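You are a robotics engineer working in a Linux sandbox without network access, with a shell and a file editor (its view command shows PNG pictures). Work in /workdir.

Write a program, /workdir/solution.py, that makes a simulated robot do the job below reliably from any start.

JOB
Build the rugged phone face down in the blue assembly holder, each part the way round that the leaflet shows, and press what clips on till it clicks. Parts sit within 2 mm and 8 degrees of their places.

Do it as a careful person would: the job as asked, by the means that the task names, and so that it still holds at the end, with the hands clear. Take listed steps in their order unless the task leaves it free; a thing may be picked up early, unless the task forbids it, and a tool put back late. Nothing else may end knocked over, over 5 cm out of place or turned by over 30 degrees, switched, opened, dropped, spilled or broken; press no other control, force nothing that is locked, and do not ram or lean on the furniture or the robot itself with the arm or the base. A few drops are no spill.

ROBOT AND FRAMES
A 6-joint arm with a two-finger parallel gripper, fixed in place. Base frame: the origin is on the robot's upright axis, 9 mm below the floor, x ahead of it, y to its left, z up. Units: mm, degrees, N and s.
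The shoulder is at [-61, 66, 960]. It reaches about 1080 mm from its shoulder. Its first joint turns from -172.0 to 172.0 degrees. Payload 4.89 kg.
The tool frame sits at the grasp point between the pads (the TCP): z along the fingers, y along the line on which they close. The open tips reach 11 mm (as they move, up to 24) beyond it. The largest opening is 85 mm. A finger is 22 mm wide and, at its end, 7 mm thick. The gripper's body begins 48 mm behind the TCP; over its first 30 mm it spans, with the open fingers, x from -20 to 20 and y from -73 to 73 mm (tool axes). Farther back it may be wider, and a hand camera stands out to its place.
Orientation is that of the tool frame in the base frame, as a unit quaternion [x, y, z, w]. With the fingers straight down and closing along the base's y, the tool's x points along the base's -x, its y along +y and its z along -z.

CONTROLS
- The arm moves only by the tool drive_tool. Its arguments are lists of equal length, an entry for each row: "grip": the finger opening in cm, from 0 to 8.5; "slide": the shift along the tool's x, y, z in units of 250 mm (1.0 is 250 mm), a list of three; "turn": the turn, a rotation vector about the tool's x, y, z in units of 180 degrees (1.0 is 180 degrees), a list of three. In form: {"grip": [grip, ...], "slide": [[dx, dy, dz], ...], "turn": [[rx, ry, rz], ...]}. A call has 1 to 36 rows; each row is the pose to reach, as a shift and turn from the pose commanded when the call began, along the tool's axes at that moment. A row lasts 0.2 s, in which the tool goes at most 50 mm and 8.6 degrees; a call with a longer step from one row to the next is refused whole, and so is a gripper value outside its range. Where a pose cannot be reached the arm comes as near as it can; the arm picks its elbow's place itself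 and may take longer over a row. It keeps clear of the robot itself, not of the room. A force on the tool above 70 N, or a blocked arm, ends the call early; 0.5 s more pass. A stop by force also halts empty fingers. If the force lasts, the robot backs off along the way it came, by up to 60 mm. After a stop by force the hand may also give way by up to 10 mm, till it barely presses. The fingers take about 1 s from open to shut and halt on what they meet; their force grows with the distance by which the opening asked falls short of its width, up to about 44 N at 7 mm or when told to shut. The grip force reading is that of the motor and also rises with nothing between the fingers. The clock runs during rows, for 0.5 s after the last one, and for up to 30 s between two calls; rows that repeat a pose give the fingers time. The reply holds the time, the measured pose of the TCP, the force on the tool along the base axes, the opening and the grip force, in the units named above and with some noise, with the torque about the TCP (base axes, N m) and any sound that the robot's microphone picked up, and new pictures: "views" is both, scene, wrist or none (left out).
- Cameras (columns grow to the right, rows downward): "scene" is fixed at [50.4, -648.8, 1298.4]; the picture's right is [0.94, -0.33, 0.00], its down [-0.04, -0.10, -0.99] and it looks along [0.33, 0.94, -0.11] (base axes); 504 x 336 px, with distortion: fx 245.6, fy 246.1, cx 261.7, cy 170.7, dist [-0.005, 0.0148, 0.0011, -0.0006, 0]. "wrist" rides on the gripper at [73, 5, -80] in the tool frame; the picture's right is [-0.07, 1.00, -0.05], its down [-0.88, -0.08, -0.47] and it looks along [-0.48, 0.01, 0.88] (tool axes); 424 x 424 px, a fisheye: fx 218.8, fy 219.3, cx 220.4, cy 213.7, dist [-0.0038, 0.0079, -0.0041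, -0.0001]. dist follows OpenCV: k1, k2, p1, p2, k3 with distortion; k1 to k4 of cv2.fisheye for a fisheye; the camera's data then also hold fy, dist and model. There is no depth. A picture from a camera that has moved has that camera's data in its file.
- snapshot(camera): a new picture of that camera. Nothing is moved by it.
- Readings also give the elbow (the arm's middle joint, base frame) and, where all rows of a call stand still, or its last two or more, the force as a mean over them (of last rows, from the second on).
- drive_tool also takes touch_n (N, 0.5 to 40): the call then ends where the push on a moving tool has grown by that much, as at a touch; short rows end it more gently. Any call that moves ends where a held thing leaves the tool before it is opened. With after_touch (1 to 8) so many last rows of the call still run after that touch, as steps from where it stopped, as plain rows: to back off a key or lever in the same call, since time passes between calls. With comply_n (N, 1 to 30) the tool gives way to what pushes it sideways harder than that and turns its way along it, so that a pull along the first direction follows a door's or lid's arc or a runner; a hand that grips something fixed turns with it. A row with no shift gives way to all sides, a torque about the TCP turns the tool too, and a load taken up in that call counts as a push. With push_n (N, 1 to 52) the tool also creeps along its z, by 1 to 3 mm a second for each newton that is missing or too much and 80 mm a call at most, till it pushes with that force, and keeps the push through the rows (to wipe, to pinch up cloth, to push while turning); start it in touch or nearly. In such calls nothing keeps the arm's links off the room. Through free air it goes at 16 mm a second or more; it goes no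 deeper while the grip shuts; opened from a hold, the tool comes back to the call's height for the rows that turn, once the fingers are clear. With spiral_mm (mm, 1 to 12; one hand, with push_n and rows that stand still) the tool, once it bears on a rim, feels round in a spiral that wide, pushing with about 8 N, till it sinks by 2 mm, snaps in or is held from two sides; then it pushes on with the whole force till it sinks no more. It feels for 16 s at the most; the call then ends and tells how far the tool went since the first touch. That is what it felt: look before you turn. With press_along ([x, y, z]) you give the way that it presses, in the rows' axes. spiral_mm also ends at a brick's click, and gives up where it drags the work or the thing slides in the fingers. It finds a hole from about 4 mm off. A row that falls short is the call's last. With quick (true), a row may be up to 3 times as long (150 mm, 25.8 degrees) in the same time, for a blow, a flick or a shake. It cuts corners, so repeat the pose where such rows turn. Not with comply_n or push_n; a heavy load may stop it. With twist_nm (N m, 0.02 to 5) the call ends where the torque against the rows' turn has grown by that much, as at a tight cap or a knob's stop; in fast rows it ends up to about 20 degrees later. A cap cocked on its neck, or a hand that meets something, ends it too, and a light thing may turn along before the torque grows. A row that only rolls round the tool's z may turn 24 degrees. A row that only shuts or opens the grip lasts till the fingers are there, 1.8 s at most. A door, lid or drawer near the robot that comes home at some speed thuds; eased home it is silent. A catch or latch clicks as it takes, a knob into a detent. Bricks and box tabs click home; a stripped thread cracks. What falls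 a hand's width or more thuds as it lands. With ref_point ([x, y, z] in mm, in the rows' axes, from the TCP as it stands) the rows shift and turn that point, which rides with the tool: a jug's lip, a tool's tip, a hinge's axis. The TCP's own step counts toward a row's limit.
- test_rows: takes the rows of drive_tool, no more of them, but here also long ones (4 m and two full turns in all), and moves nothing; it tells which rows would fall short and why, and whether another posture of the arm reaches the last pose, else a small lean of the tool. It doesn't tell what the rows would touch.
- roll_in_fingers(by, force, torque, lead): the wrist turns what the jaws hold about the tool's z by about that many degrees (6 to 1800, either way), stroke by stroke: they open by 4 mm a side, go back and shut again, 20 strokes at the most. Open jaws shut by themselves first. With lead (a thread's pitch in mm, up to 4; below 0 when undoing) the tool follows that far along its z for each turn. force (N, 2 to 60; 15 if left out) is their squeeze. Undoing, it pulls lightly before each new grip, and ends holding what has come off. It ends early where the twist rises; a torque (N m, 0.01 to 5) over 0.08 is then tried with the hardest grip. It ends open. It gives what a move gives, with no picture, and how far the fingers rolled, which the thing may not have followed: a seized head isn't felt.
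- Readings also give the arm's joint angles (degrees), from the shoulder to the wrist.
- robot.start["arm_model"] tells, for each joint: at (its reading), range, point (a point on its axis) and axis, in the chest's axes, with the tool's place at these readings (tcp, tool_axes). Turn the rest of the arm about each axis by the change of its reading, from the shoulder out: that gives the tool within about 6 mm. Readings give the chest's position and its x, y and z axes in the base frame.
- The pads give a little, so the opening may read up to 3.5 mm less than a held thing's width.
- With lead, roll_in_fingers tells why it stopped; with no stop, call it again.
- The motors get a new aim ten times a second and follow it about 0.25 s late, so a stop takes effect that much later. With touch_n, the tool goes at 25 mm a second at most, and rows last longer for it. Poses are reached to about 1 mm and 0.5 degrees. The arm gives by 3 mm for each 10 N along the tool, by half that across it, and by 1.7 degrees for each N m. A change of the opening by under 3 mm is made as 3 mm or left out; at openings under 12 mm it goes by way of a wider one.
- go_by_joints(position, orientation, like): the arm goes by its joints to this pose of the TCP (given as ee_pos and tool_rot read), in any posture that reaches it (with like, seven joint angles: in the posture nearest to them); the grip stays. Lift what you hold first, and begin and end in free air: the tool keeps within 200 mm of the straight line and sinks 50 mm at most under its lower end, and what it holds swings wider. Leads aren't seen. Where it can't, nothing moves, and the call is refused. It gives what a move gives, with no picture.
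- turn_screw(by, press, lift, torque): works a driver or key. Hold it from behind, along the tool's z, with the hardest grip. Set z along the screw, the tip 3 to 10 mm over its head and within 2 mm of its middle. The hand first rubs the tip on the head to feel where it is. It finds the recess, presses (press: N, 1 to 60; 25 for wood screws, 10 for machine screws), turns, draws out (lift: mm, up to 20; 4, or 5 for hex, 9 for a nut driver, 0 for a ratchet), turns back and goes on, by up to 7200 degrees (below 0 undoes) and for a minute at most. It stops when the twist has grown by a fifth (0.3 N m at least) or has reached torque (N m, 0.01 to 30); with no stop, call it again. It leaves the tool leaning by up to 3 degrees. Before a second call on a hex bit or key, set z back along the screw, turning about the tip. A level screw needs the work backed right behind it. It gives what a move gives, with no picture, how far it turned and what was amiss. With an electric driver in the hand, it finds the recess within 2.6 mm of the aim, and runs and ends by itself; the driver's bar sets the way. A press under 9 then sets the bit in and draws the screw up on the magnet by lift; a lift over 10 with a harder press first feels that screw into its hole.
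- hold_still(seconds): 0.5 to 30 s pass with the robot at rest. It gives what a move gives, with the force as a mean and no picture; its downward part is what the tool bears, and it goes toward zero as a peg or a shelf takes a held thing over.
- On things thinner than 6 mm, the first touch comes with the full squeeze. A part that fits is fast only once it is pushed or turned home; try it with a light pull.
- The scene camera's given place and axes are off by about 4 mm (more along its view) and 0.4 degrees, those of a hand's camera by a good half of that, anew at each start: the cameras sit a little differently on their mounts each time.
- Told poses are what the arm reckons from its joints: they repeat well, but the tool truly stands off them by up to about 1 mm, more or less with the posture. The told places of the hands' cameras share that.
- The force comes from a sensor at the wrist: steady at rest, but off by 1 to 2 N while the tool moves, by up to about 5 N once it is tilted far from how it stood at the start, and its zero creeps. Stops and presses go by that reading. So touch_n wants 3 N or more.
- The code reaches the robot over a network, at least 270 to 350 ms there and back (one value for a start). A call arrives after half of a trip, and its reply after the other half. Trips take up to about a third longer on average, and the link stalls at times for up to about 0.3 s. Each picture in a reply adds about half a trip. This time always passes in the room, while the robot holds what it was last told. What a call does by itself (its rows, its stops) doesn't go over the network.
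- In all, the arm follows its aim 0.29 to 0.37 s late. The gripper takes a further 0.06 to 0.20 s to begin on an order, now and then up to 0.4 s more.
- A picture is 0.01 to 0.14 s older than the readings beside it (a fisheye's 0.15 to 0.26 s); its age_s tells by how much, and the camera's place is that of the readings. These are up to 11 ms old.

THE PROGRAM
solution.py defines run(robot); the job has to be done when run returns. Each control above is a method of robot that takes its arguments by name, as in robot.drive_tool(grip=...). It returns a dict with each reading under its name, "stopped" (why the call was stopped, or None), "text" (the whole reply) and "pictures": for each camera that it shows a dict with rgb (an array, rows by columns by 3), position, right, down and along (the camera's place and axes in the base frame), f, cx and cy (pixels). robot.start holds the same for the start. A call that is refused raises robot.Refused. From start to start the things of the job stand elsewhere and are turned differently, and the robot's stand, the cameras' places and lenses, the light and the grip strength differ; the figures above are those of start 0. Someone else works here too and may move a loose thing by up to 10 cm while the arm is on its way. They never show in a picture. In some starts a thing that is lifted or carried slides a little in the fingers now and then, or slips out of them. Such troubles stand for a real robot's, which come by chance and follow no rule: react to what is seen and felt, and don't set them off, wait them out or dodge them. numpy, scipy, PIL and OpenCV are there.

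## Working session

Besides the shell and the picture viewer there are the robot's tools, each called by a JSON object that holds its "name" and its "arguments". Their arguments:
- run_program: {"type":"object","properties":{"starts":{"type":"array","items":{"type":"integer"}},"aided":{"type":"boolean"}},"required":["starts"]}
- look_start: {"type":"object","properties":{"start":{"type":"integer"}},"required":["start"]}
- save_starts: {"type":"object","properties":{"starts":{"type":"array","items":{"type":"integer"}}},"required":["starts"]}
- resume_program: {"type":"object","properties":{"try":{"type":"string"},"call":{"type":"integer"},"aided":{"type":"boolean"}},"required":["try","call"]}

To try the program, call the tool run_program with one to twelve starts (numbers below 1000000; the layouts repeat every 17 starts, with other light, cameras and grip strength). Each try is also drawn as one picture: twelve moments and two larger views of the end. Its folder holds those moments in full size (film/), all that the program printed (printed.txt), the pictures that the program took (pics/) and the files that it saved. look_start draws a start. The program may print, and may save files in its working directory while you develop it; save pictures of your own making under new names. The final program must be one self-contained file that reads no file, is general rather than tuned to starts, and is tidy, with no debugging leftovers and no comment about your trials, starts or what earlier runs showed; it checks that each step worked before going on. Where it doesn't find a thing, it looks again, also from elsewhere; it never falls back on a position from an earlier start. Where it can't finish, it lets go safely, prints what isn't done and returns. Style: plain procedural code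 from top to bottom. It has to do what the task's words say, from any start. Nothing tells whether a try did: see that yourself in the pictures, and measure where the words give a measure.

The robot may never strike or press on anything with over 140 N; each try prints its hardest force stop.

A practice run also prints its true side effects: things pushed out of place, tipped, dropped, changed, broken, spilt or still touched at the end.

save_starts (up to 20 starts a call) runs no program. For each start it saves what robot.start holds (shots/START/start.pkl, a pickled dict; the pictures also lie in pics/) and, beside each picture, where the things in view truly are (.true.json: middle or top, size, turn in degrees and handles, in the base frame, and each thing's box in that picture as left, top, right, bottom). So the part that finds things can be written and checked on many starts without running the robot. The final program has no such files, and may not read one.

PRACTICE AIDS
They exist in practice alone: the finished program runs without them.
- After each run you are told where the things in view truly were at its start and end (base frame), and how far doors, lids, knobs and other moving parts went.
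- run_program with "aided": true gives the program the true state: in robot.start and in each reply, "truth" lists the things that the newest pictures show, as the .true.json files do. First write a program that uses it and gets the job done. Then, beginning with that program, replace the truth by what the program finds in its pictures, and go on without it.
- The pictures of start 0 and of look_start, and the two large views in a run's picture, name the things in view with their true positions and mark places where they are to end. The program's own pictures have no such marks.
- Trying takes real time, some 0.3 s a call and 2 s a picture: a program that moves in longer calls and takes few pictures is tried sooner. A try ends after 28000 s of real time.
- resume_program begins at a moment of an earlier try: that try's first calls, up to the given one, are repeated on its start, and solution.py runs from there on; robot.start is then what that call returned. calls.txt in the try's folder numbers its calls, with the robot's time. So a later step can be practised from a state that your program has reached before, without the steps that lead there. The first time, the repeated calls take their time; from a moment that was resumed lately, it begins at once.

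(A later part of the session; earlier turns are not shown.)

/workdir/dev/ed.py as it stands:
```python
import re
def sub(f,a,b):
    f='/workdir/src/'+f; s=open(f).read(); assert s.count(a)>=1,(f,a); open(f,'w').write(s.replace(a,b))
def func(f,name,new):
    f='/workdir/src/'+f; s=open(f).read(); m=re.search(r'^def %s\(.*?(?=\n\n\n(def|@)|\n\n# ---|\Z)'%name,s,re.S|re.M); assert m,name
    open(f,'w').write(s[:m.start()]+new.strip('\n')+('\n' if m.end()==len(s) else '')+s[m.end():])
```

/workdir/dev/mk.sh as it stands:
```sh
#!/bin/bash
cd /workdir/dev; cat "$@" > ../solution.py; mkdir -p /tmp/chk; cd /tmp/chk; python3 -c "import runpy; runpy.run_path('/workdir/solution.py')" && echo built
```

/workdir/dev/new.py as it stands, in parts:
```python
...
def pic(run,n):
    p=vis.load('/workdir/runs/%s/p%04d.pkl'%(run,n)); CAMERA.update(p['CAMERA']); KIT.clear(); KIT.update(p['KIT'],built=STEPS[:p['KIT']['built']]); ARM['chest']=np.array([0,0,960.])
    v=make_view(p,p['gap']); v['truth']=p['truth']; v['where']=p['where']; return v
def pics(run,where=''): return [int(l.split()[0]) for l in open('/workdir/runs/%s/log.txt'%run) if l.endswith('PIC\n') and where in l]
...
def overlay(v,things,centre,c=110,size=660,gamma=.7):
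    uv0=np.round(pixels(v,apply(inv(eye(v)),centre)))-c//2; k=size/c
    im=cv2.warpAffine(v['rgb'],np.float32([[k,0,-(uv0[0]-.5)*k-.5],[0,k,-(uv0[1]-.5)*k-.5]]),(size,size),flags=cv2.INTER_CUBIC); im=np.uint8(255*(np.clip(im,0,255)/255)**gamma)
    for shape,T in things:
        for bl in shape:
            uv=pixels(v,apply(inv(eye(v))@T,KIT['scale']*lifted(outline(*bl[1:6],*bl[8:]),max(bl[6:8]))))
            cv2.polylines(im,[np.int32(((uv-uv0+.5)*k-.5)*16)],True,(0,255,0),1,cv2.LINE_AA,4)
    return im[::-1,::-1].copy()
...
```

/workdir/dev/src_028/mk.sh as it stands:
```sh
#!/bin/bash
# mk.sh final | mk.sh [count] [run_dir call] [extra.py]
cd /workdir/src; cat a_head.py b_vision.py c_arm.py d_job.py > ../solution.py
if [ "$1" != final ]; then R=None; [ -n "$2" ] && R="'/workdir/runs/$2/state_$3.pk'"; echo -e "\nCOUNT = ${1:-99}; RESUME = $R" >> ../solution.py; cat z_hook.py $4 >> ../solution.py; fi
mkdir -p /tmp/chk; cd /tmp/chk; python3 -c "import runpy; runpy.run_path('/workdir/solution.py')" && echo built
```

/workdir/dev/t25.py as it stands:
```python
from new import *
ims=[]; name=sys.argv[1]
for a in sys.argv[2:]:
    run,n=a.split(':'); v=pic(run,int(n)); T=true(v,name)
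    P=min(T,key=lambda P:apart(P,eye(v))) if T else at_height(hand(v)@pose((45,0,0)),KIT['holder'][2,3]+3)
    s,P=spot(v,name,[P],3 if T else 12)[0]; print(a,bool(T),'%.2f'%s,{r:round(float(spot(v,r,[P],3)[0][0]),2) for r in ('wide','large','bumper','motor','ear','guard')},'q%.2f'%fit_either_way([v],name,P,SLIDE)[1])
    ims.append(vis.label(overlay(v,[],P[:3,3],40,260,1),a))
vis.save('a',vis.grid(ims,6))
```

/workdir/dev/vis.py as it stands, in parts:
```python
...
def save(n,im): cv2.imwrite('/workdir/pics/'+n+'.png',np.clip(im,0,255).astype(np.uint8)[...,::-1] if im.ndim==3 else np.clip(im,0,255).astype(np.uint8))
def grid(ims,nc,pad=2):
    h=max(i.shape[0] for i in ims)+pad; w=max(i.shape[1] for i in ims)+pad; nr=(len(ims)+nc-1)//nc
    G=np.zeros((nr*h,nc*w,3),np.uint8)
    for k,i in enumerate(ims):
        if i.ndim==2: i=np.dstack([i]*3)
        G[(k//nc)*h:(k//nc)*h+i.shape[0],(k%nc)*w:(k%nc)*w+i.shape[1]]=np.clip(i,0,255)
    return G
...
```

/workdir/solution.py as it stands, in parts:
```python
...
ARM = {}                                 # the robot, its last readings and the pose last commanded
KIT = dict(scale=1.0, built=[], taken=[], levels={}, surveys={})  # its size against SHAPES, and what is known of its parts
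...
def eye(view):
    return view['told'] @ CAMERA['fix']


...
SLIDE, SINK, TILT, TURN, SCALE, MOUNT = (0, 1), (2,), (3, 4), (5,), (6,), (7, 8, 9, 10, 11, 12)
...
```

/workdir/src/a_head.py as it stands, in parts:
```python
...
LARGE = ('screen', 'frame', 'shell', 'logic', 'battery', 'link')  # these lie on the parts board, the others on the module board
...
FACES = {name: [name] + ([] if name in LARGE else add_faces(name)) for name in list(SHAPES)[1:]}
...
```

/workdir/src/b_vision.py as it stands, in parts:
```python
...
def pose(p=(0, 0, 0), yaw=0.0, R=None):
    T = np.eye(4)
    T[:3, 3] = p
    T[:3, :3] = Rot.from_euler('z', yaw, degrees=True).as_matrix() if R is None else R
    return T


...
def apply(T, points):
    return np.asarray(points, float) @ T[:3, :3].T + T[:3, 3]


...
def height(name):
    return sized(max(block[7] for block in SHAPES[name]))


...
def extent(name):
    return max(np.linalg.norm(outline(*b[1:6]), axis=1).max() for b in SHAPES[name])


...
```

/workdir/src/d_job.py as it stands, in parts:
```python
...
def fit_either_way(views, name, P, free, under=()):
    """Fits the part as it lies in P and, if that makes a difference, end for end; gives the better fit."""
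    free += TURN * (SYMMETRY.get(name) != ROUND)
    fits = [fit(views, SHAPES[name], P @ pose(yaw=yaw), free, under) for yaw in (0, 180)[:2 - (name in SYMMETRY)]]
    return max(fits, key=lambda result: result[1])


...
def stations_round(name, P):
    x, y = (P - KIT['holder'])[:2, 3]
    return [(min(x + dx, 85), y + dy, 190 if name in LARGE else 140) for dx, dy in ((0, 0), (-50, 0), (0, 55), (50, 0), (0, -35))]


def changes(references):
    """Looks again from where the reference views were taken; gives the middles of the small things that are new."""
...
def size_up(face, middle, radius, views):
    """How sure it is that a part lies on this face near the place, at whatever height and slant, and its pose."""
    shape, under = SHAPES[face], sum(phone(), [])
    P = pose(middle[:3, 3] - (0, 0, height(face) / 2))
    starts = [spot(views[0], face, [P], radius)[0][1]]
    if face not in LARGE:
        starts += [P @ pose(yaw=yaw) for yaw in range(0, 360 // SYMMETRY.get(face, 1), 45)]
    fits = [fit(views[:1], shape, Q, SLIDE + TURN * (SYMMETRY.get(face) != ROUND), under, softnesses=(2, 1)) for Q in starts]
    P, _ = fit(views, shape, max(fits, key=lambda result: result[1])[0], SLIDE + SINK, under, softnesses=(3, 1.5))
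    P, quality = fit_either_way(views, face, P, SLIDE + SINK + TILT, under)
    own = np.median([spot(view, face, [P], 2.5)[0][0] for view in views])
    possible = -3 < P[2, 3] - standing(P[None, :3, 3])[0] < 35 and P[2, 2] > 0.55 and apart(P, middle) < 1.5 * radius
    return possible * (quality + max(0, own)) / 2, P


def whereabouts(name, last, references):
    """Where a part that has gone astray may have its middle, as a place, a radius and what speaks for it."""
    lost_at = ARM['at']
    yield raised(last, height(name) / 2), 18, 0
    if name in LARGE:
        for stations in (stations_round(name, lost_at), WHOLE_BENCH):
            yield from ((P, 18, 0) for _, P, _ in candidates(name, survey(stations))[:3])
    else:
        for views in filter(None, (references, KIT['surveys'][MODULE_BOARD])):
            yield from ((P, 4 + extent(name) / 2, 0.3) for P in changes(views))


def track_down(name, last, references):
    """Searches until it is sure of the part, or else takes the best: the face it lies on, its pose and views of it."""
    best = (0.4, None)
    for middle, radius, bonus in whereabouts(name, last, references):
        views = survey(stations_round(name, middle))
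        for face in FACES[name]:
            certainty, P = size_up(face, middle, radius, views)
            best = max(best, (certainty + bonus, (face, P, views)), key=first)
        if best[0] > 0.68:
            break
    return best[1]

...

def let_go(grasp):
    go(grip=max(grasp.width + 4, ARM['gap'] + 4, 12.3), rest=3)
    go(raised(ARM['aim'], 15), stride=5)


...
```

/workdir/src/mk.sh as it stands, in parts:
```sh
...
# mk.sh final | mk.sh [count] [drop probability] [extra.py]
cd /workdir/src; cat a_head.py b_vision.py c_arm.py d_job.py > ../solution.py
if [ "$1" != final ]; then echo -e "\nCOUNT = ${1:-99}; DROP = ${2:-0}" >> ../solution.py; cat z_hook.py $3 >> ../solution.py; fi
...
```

```bash
cd /workdir/dev; python3 - <<'E'
from ed import *
f='d_job.py'
sub(f,"    lost_at = ARM['at']\n","")
sub(f,"stations_round(name, lost_at)","stations_round(name, ARM.get('released', last))")
sub(f,"def let_go(grasp):\n","def let_go(grasp):\n    ARM['released'] = ARM['at']\n")
E
cat > t28.py <<'E'
from new import *
cv2.setNumThreads(1)
def bench_sets(run):
    ns=pics(run,'track_down'); out=[]
    for n in ns:
        v=pic(run,n); q=(eye(v)-KIT['holder'])[:3,3]
        if np.linalg.norm(q-(-100,-320,190))<12: out.append(n)
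    return out
for run in ('032_start15','032_start0'):
    S=bench_sets(run); print(run,S)
    for a,c in list(zip(S,S[1:]))[:14]:
        idx=[11+k for k in (1,2,3,4)]
        old=[dict(pic(run,a+2*k),station=0) for k in idx]; news=[pic(run,c+2*k) for k in idx]; survey=lambda s:news
        t=time.time(); r=changes(old); print(a,c,[np.round((P-KIT['holder'])[:3,3]).astype(int).tolist() for P in r],'%.1fs'%(time.time()-t),flush=True)
E
cat > t29.py <<'E'
from new import *
cv2.setNumThreads(1)
rng=np.random.default_rng(0)
for run,n,name,q in (('032_start0',254,'ear',(39,-130,-1)),('032_start0',937,'selfie',(57,-70,-6)),('032_start0',2144,'large',(65,-80,-6)),('032_start5',270,'motor',(-67,-164,0)),('032_start15',1120,'selfie',(53,-9,11)),('032_start5',151,'ear',(45,-82,-6)),('032_start5',216,'selfie',(-1,-160,0)),('032_start11',180,'selfie',(16,-88,-1)),('032_start11',203,'selfie',(-73,263,6)),('032_start0',1929,'port',(-24,-131,4)),('032_start15',2569,'ringer',(23,-152,0))):
    vs=[pic(run,n+2*k) for k in range(5)]; M=pose(KIT['holder'][:3,3]+q+rng.normal(0,1.2,3)); t=time.time(); out=[]
    for face in FACES[name]:
        s,P=size_up(face,M,4+extent(name)/2,vs); out.append('%s %.2f %s t%.0f'%(face.split()[-1],s,np.round(apply(P,(0,0,height(face)/2))-KIT['holder'][:3,3]-q).astype(int),np.degrees(np.arccos(P[2,2]))))
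    print(run,n,' | '.join(out),'%.0fs'%(time.time()-t),flush=True)
E
python3 t28.py > o.txt & python3 t29.py; wait; cat o.txt
```

```text
032_start0 254 ear 0.41 [0 0 0] t42 | top 0.86 [0 0 0] t40 | side 0.66 [ 0  0 -1] t35 | end 0.00 [ 0 -7 -7] t20 6s
032_start0 937 selfie 0.44 [0 0 0] t14 | top 0.81 [0 0 0] t33 | side 0.00 [-1 -1 -3] t24 4s
032_start0 2144 large 0.41 [-1  0  0] t11 | top 0.82 [-1  0 -2] t13 | side 0.00 [ 1  0 -2] t60 6s
032_start5 270 motor 0.44 [ 0  0 -1] t10 | top 0.84 [ 0  1 -1] t13 | side 0.57 [ 1  1 -4] t24 3s
032_start15 1120 selfie 0.66 [ 0 -2 -2] t36 | top 0.00 [-12   7  -3] t53 | side 0.39 [-10  -3  -1] t41 5s
032_start5 151 ear 0.92 [ 0  0 -1] t12 | top 0.24 [0 0 1] t8 | side 0.22 [ 0  2 -3] t50 | end 0.00 [-4  2 -6] t32 7s
032_start5 216 selfie 0.79 [ 0  1 -1] t14 | top 0.07 [-1  2  0] t53 | side 0.00 [-1  1 -4] t68 5s
032_start11 180 selfie 0.85 [0 0 0] t11 | top 0.00 [-1 -1 -3] t59 | side 0.00 [-1 -1 -3] t70 5s
032_start11 203 selfie 0.69 [1 0 0] t18 | top 0.11 [ 0 -1 -3] t48 | side 0.00 [ 3 -2  2] t57 5s
032_start0 1929 port 0.87 [ 2  0 -1] t49 | top 0.44 [ 0  0 -3] t42 | side 0.20 [-2  0 -6] t38 12s
032_start15 2569 ringer 0.86 [0 0 0] t1 | top 0.24 [-4 -1  1] t11 | side 0.00 [13  5 -1] t57 8s
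032_start15 [222, 341, 455, 569, 683, 797, 911, 1025, 1150, 1440, 1557, 1688, 1807, 1923, 2049, 2163, 2277, 2391, 2478, 2865, 2986, 3108, 3260, 3383, 3537]Traceback (most recent call last):
  File "/workdir/dev/t28.py", line 14, in <module>
    t=time.time(); r=changes(old); print(a,c,[np.round((P-KIT['holder'])[:3,3]).astype(int).tolist() for P in r],'%.1fs'%(time.time()-t),flush=True)
                     ~~~~~~~^^^^^
  File "/workdir/src/d_job.py", line 311, in changes
    pairs = list(zip(references, survey([view['station'] for view in references])))
                                 ~~~~~~^^^^^^^^^^^^^^^^^^^^^^^^^^^^^^^^^^^^^^^^^^
  File "/workdir/src/d_job.py", line 189, in survey
    return [dict(look_down(KIT['holder'][:3, 3] + station), station=station) for station in stations]
                 ~~~~~~~~~^^^^^^^^^^^^^^^^^^^^^^^^^^^^^^^^
  File "/workdir/src/c_arm.py", line 118, in look_down
    go(at_height(ARM['aim'], max(ARM['aim'][2, 3], T[2, 3] - 30)), T, grip=85, rest=1)
                 ~~~^^^^^^^
KeyError: 'aim'
```

```bash
cd /workdir/dev; python3 - <<'E'
from ed import *
f='d_job.py'
sub(f,"""    P, quality = fit_either_way(views, face, P, SLIDE + SINK + TILT, under)
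""","""    P, quality = fit_either_way(views, face, P, SLIDE + SINK, under)
    aslant = fit_either_way(views, face, P, SLIDE + SINK + TILT, under)
    if face in LARGE or aslant[1] > quality + 0.04:
        P, quality = aslant
""")
E
sed -i 's/survey=lambda s:news/sys.modules["new"].survey=lambda s:news/' t28.py; python3 t28.py > o.txt & python3 t29.py; wait; cat o.txt; python3 t25.py selfie 032_start15:1120 032_start15:1122 032_start15:1124 032_start15:1126 >/dev/null; python3 - <<'E'
from new import *
ims=[]
for n in range(1120,1130,2):
    v=pic('032_start15',n); ims.append(overlay(v,[],KIT['holder'][:3,3]+(53,-9,11),40,260,1))
vis.save('a',vis.grid(ims,6))
E
```

```text
032_start0 254 ear 0.47 [ 1  0 -1] t0 | top 0.92 [ 1  0 -1] t0 | side 0.68 [ 0  0 -1] t0 | end 0.00 [ 0 -5 -6] tnan 8s
032_start0 937 selfie 0.45 [0 0 0] t0 | top 0.88 [ 0  0 -1] t0 | side 0.64 [ 0  0 -1] t0 5s
032_start0 2144 large 0.42 [-1  0  0] t0 | top 0.83 [-1  0 -1] t0 | side 0.54 [-1  2  5] t0 8s
032_start5 270 motor 0.45 [-1  0 -1] t0 | top 0.85 [-1  0 -1] t0 | side 0.58 [ 1  1 -4] t24 4s
032_start15 1120 selfie 0.68 [-1 -2 -2] t0 | top 0.00 [-13   5  -1] t0 | side 0.42 [-11  -3  -1] t0 7s
032_start5 151 ear 0.93 [ 0  0 -1] tnan | top 0.24 [0 0 1] t0 | side 0.00 [-1 -1 -3] t0 | end 0.00 [-2 -1 -6] t0 8s
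032_start5 216 selfie 0.80 [ 0  0 -1] t0 | top 0.16 [ 0  0 -1] t0 | side 0.09 [ 1  2 -1] t0 6s
032_start11 180 selfie 0.88 [ 0 -1  0] t0 | top 0.14 [ 0 -1  1] t0 | side 0.08 [ 0 -1 -5] t0 6s
032_start11 203 selfie 0.73 [ 0 -1  0] t0 | top 0.11 [ 0 -1 -2] t48 | side 0.12 [ 3 -2  2] t56 7s
032_start0 1929 port 0.87 [ 2  0 -1] t49 | top 0.44 [ 0  0 -3] t42 | side 0.38 [ 1  0 -6] t0 15s
032_start15 2569 ringer 0.86 [0 0 0] t0 | top 0.24 [-3  0 -1] t0 | side 0.00 [ 8  3 -6] t0 9s
032_start15 [222, 341, 455, 569, 683, 797, 911, 1025, 1150, 1440, 1557, 1688, 1807, 1923, 2049, 2163, 2277, 2391, 2478, 2865, 2986, 3108, 3260, 3383, 3537]
222 341 [[-105, 99, -8], [-141, 124, 25], [-146, 125, 19]] 2.5s
341 455 [[14, -197, 4], [-238, -141, 22], [30, -27, -2]] 2.2s
455 569 [[12, -197, 4], [17, 28, 10], [30, -27, 1]] 2.1s
569 683 [[-205, -132, 25], [6, 28, 7], [-242, -205, 25]] 2.2s
683 797 [[-200, -75, 25], [13, -207, 1], [13, -184, 19]] 2.2s
797 911 [[-199, -75, 25], [-241, -255, 10], [-240, -193, 13]] 2.2s
911 1025 [[119, -252, 4], [13, 27, 7], [-243, -254, 13]] 2.3s
1025 1150 [[66, -212, 4], [54, -11, 10]] 2.4s
1150 1440 [[55, -112, 4]] 2.3s
1440 1557 [[-243, -255, 4], [-204, -240, 22], [-76, 182, -8]] 2.1s
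1557 1688 [[54, -11, 10], [-84, 162, -8], [-108, 180, -8]] 2.2s
1688 1807 [[21, 29, 10], [14, -216, -8], [52, 32, 10]] 2.2s
1807 1923 [[-242, -256, -8], [-207, -242, 19], [-242, -37, 4]] 2.3s
1923 2049 [[-73, 169, -2], [-79, 186, -8], [-102, 184, -8]] 2.2s
032_start0 [294, 432, 571, 685, 845, 977, 1251, 1435, 1617, 1731, 1889, 2184, 2563, 2637, 2919, 3035, 3351, 3499]
294 432 [[18, -283, -8], [-202, -203, 19], [-24, -125, 7]] 2.3s
432 571 [[-29, -185, 4], [-85, -284, -8], [-79, -267, 4]] 2.2s
571 685 [[18, -285, -8], [-235, -172, 22], [-198, -148, 25]] 2.2s
685 845 [[-25, -128, -2], [17, -125, 4], [-79, -281, -2]] 2.3s
845 977 [[57, -70, -8], [24, -226, 1], [45, 168, -5]] 2.3s
977 1251 [[21, -288, -8], [-47, 142, -8], [-69, 167, -8]] 2.3s
1251 1435 [[20, -290, -8], [-235, -171, 19], [-202, -148, 25]] 2.3s
1435 1617 [[-236, -171, 19], [-190, -140, 25], [22, -290, -8]] 2.3s
1617 1731 [[-234, -270, 25], [-203, -202, 13], [-213, -261, 19]] 2.3s
1731 1889 [[-55, 144, -8], [-72, 144, -8], [-71, 167, -8]] 2.4s
1889 2184 [[37, -12, 7], [-25, -126, 1], [37, 17, 10]] 2.3s
2184 2563 [[71, -219, 7], [-29, -4, 13], [8, 0, 10]] 2.4s
2563 2637 [[39, -3, 13], [23, -22, -8], [32, 9, 16]] 2.3s
2637 2919 [[-199, -146, 25], [-141, 139, -8], [-125, 139, -8]] 2.2s/workdir/dev/t29.py:7: RuntimeWarning: invalid value encountered in arccos
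  s,P=size_up(face,M,4+extent(name)/2,vs); out.append('%s %.2f %s t%.0f'%(face.split()[-1],s,np.round(apply(P,(0,0,height(face)/2))-KIT['holder'][:3,3]-q).astype(int),np.degrees(np.arccos(P[2,2]))))
```

View /workdir/pics/a.png

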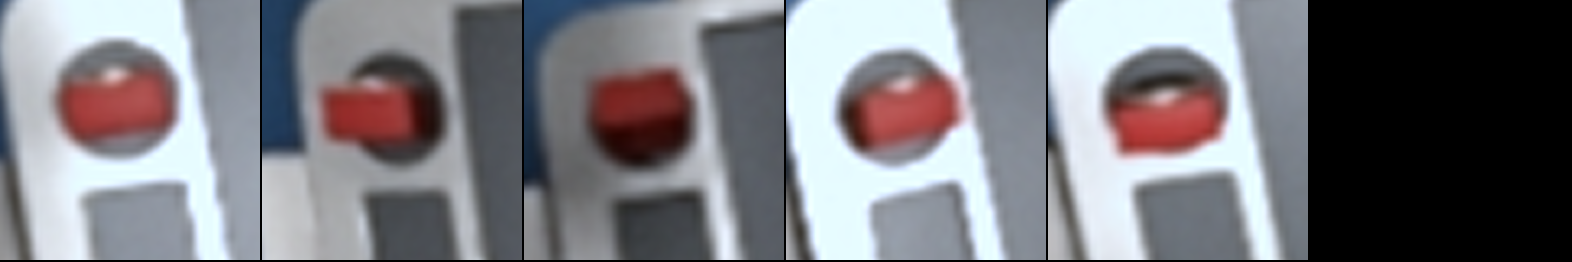

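```bash
cd /workdir && ls src dev && wc -l src/*.py && cat src/mk.sh && cat src/a_head.py
```

```text
dev:
an.sh
arm.py
base.py
br.sh
bundle.py
collect1.py
dr.sh
ed.py
eng.py
exp1.py
exp2.py
exp3.py
exp4.py
hook.py
leaf.py
lg.sh
mk.sh
models.py
models0.py
new.py
o.txt
off.py
sh.sh
shapes.txt
showfit.py
shp.py
sp.py
src_028
state0.pk
state1.pk
state10.pk
state13.pk
state14.pk
state16.pk
state18.pk
state2.pk
state31.pk
state5.pk
state7.pk
state8.pk
t1.py
t10.py
t11.py
t12.py
t13.py
t14.py
t15.py
t16.py
t17.py
t18.py
t19.py
t2.py
t20.py
t21.py
t22.py
t23.py
t24.py
t25.py
t26.py
t27.py
t28.py
t29.py
t3.py
t4.py
t5.py
t6.py
t7.py
t8.py
t9.py
tr.py
vis.py
x1.py

src:
a_head.py
b_vision.py
c_arm.py
d_job.py
mk.sh
z_hook.py
  115 src/a_head.py
  387 src/b_vision.py
  126 src/c_arm.py
  599 src/d_job.py
   92 src/z_hook.py
 1319 total
#!/bin/bash
# mk.sh final | mk.sh [count] [drop probability] [extra.py]
cd /workdir/src; cat a_head.py b_vision.py c_arm.py d_job.py > ../solution.py
if [ "$1" != final ]; then echo -e "\nCOUNT = ${1:-99}; DROP = ${2:-0}" >> ../solution.py; cat z_hook.py $3 >> ../solution.py; fi
mkdir -p /tmp/chk; cd /tmp/chk; python3 -c "import runpy; runpy.run_path('/workdir/solution.py')" && echo built
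"""Builds the rugged phone face down in the blue assembly holder.

Things are found by drawing their shapes into the wrist camera's pictures and moving the
drawing until it matches. Lengths are in mm, angles in degrees, poses are 4 x 4 matrices.
A thing's own axes are those it has in the holder: the holder's label at -x, the phone's
top at +y, z up from its underside.
"""
from collections import namedtuple
from functools import lru_cache

import cv2
import numpy as np
from scipy.linalg import block_diag
from scipy.spatial.transform import Rotation as Rot

# ---------------------------------------------------------------- what the things look like

COLOURS = dict(back=(112, 113, 116), black=(38, 38, 38), dark=(56, 56, 57), grey=(90, 90, 90),
               steel=(150, 150, 150), white=(200, 198, 195), amber=(160, 103, 38), orange=(165, 72, 42),
               gold=(175, 140, 78), teal=(45, 70, 72), green=(58, 92, 62), yellow=(190, 155, 42),
               copper=(150, 87, 48), red=(150, 65, 62), blue=(48, 73, 130), beige=(150, 140, 117),
               plate=(35, 75, 135), label=(130, 150, 180))
SHADES = dict(top=1.0, side=0.8, end=0.8, pocket=1.2)
BOTH = (-1, 1)
BAYS = ((-16, 56, 9.7, 9.7, .3), (0, 56, 15.7, 8.7, .3), (16, 56, 10.7, 10.7, 9), (0, 31.5, 50.7, 34.8, .3),
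        (0, -14, 46.7, 52.9, .3), (-11.5, -51, 24.7, 16.8, .3), (13.5, -51, 20.7, 16.8, .3))
SOCKETS = ((-16, 8, 13.5, 13.5), (0, 8, 10.5, 10.5), (16, 3, 14.5, 22.5), (-15.5, -9, 14.4, 11.5), (0, -12, 12.4, 6.4))

# A shape is a stack of rounded blocks: colour, x, y, width, length, corner radius, from z, to z and,
# if it runs askew, its slant. A block that ends below its start is a pocket.
SHAPES = dict(
    holder=[('plate', 0, 0, 107.4, 170.9, 6.4, -10, 0)]
    + [(c, 45.1 * i, 77.2 * j, d, d, 9, 0, 0) for c, d in (('steel', 7.2), ('grey', 3.1)) for i in BOTH for j in BOTH]
    + [('white', 33.4 * i, 42 * j, 7.6, 15.6, 1, 0, 6.3) for i in BOTH for j in BOTH]
    + [('white', 0, 70.3 * j, 23.7, 7.6, 1, 0, 6.3) for j in BOTH] + [('label', -46.1, 0, 5.4, 41, 0, 0, 0)],
    screen=[('black', 0, 0, 57.8, 132, 7.3, 0, 4), ('steel', 0, 0, 51.1, 120.1, 3, 4, 4),
            ('amber', 0, -21, 11.6, 45.4, 1.5, 4, 4), ('amber', 0, -44, 33.6, 21.5, 1.5, 4, 4),
            ('dark', 0, -46, 15.7, 5.6, 0, 4, 4)],
    frame=[('steel', 0, 0, 57.8, 132, 7.3, 0, 5)] + [('dark', *bay, 5, 3.2) for bay in BAYS],
    shell=[('orange', 0, 0, 57.8, 132, 7.3, 0, 9.8)]
    + [('black', 20 * i, 56 * j, 9.75, 9.75, 9, 9.8, 7.6) for i in BOTH for j in BOTH]
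    + [('black', -7, 39.5, 36.7, 19.75, 2.8, 9.8, 7.6), ('grey', -16, 39.5, 10.5, 10.5, 9, 7.5, 7.5),
       ('grey', 0, 39.5, 7.9, 7.9, 9, 7.5, 7.5)]
    + [('dark', 0, 14.1 - 7.03 * i, 39.9, 2.4, 9, 9.8, 9.8) for i in range(9)],
    logic=[('teal', 0, 0, 50, 34, 1, 0, 1.8)] + [('gold', x, y, w + 1.8, h + 1.8, .5, 1.8, 3) for x, y, w, h in SOCKETS]
    + [('dark', *socket, .2, 3, 1.6) for socket in SOCKETS],
    battery=[('black', 0, 0, 45.8, 51.9, 1, 0, 6), ('yellow', 0, 21.5, 44.7, 7.9, .3, 6, 6),
             ('grey', 0, 10.3, 26.8, 4.3, 0, 6, 6)],
    link=[('black', 1.55, 33.1, 11.8, 5.5, .3, 0, 5.2), ('white', -2.8, -33.7, 8.7, 4.5, .3, 2, 5.2),
          ('amber', -.55, -25.3, 8.1, 12.2, 0, 4.4, 5.2, .35), ('amber', 1.55, 5.9, 8.1, 50.3, 0, 4.4, 5.2)],
    ringer=[('black', 0, 0, 19.9, 15.9, 1.5, 0, 6.2), ('steel', 0, 0, 17, 13, 1, 6.2, 6.2)]
    + [('dark', 2.2 * i, 0, 1, 10.4, .4, 6.2, 6.2) for i in range(-3, 4)],
    port=[('green', 0, 0, 24, 16, 1, 0, 3), ('gold', 7, 4, 9.1, 5.2, .3, 3, 3.8), ('white', -3, -4.4, 7.9, 6.5, .5, 3, 5.8)],
    shield=[('copper', 0, 0, 13.9, 21.9, .6, 0, 5.2)]
    + [('dark', 3.5 * i, 7 * j, 1.2, 1.2, 9, 5.2, 5.2) for i in BOTH for j in BOTH],
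    guard=[('dark', 0, 0, 35.9, 18.9, 2.9, 0, 4.3)]
    + [(c, 8 * i, 0, d, d, 9, z, 5.2) for c, d, z in (('white', 12.9, 4.3), ('black', 10.1, 5.2)) for i in BOTH],
    ear=[('black', 0, 0, 14.9, 7.9, 1.4, 0, 5.4), ('gold', 0, 0, 12.2, 5.4, 1.6, 5.4, 5.4)],
    selfie=[('red', 0, 0, 9, 9, 1, 0, 5), ('white', 0, 0, 8.2, 8.2, 9, 5, 6.2), ('dark', 0, 0, 5.8, 5.8, 9, 6.2, 6.2),
            ('white', 0, 0, 1.8, 1.8, 9, 6.2, 6.2)],
    wide=[('blue', 0, 0, 10, 10, 1, 0, 5), ('steel', 0, 0, 9.1, 9.1, 9, 5, 6.3), ('black', 0, 0, 6.6, 6.6, 9, 6.3, 6.3),
          ('white', 0, 0, 1.8, 1.8, 9, 6.3, 6.3)],
    large=[('beige', 0, 0, 13, 13, 1, 0, 5), ('white', 0, 0, 11.8, 11.8, 9, 5, 6.3), ('black', 0, 0, 8.9, 8.9, 9, 6.3, 6.3)],
    reader=[('white', 0, 0, 13.8, 10.8, .5, 0, 5.2)]
    + [('gold', 3.4 * i, 2.1 * j, 2.4, 3.2, .2, 5.2, 5.2) for i in (-1, 0, 1) for j in BOTH],
    bumper=[('black', 0, 0, 9, 9, 9, 0, 5.6)],
    motor=[('steel', 0, 0, 9.9, 9.9, 9, 0, 5.4), ('yellow', 0, 0, 6.6, 6.6, 9, 5.4, 5.4)])

LARGE = ('screen', 'frame', 'shell', 'logic', 'battery', 'link')  # these lie on the parts board, the others on the module board

# In how many turns a part looks and fits the same.
ROUND = 72
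SYMMETRY = dict(ear=2, ringer=2, reader=2, shield=2, guard=2, selfie=4, wide=4, large=4, motor=ROUND, bumper=ROUND)


def add_faces(name):
    """A small part that has fallen may lie on its top, side or end. Enters these as plain blocks; gives their names."""
    colour, _, _, w, h, r, _, body = SHAPES[name][0]
    top = max(block[7] for block in SHAPES[name])
    faces = {name + ' on its top': (w, h, r, 0, top, SYMMETRY.get(name, 2)), name + ' on its side': (w, (body + top) / 2, .3, 0, h, 2)}
    if h < w < 16:
        faces[name + ' on its end'] = (h, top, .3, 0, w, 2)
    for face, (*block, SYMMETRY[face]) in faces.items():
        SHAPES[face] = [(colour, 0, 0, *block)]
    return list(faces)


FACES = {name: [name] + ([] if name in LARGE else add_faces(name)) for name in list(SHAPES)[1:]}

# ---------------------------------------------------------------- the leaflet's steps

# on, at: what the part goes on, and where.      side: where the camera stands out, as a turn from the part's x.
# hold: where the fingers' middle goes, so that they clear the part's neighbours.
# width, edge, depth: the part between the fingers, the height of its edge, and how far the tips go below that.
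# clips: whether it is pressed till it clicks.   feel: where it is pressed or felt, if not where it is held.
Step = namedtuple('Step', 'name on at side hold width edge depth clips feel', defaults=[()])
STEPS = [Step('screen', 'holder', (0, 0, 0), -90, (0, 0), 58, 4, 3.9, False),
         Step('frame', 'holder', (0, 0, 4), -90, (0, 0), 58, 5.2, 4.6, True, [(0, 6, 5)]),
         Step('ear', 'frame', (0, 56, 3.2), 0, (-3, 0), 8, 5.4, 3.6, False),
         Step('selfie', 'frame', (-16, 56, 3.2), 0, (-5.5, 0), 9, 5.6, 3.8, False),
         Step('motor', 'frame', (16, 56, 3.2), 180, (5.5, 0), 10, 5.4, 3.8, False),
         Step('port', 'frame', (-11.5, -51, 3.2), 0, (0, 0), 16, 3, 3.2, False, [(-3, -3, 5.8), (14, 5, 3.7)]),
         Step('ringer', 'frame', (13.5, -51, 3.2), 180, (1.5, 0), 16, 6.2, 4, False),
         Step('logic', 'frame', (0, 31.5, 3.2), -90, (0, 0), 50, 1.8, 3.3, False, [(-14, -9, 3), (14, 7, 3)]),
         Step('large', 'logic', (-16, 8, 1.6), -90, (0, -4), 13, 5.6, 3.8, True),
         Step('wide', 'logic', (0, 8, 1.6), 180, (5, 0), 10, 5.6, 3.8, True),
         Step('reader', 'logic', (-15.5, -9, 1.6), -90, (0, -5), 14, 5.2, 3.5, True),
         Step('shield', 'logic', (16, 3, 1.6), -90, (0, -12), 14, 5.2, 3.5, True, [(0, 0, 5.2)]),
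         Step('battery', 'frame', (0, -14, 3.2), -90, (0, 0), 46, 6, 3.8, False, [(-12, -17, 6), (12, 17, 6)]),
         Step('link', 'logic', (-1.55, -45.1, 1.6), -90, (1.55, 31), 12, 5.2, 3.6, True, [(1.55, 25.7, 5.2), (-2.8, -38, 5.2)]),
         Step('shell', 'frame', (0, 0, 5.2), -90, (0, 0), 58, 9.8, 6.5, True),
         Step('guard', 'shell', (-7, 39.5, 7.6), 0, (0, 0), 19, 5.2, 3.8, True)]
STEPS += [Step('bumper', 'shell', (20 * i, 56 * j, 7.6), -90, (0, 3 + 3 * j), 9, 5.6, 3.9, True) for j in BOTH for i in BOTH]
DROPS = dict(wide=2.5)  # let go so far above the seat, as the fingers would brush its neighbours lower down
PRESS_LEANS = dict(link=6)  # press with the fingers leaned so far, as they would bear on its neighbours too
```

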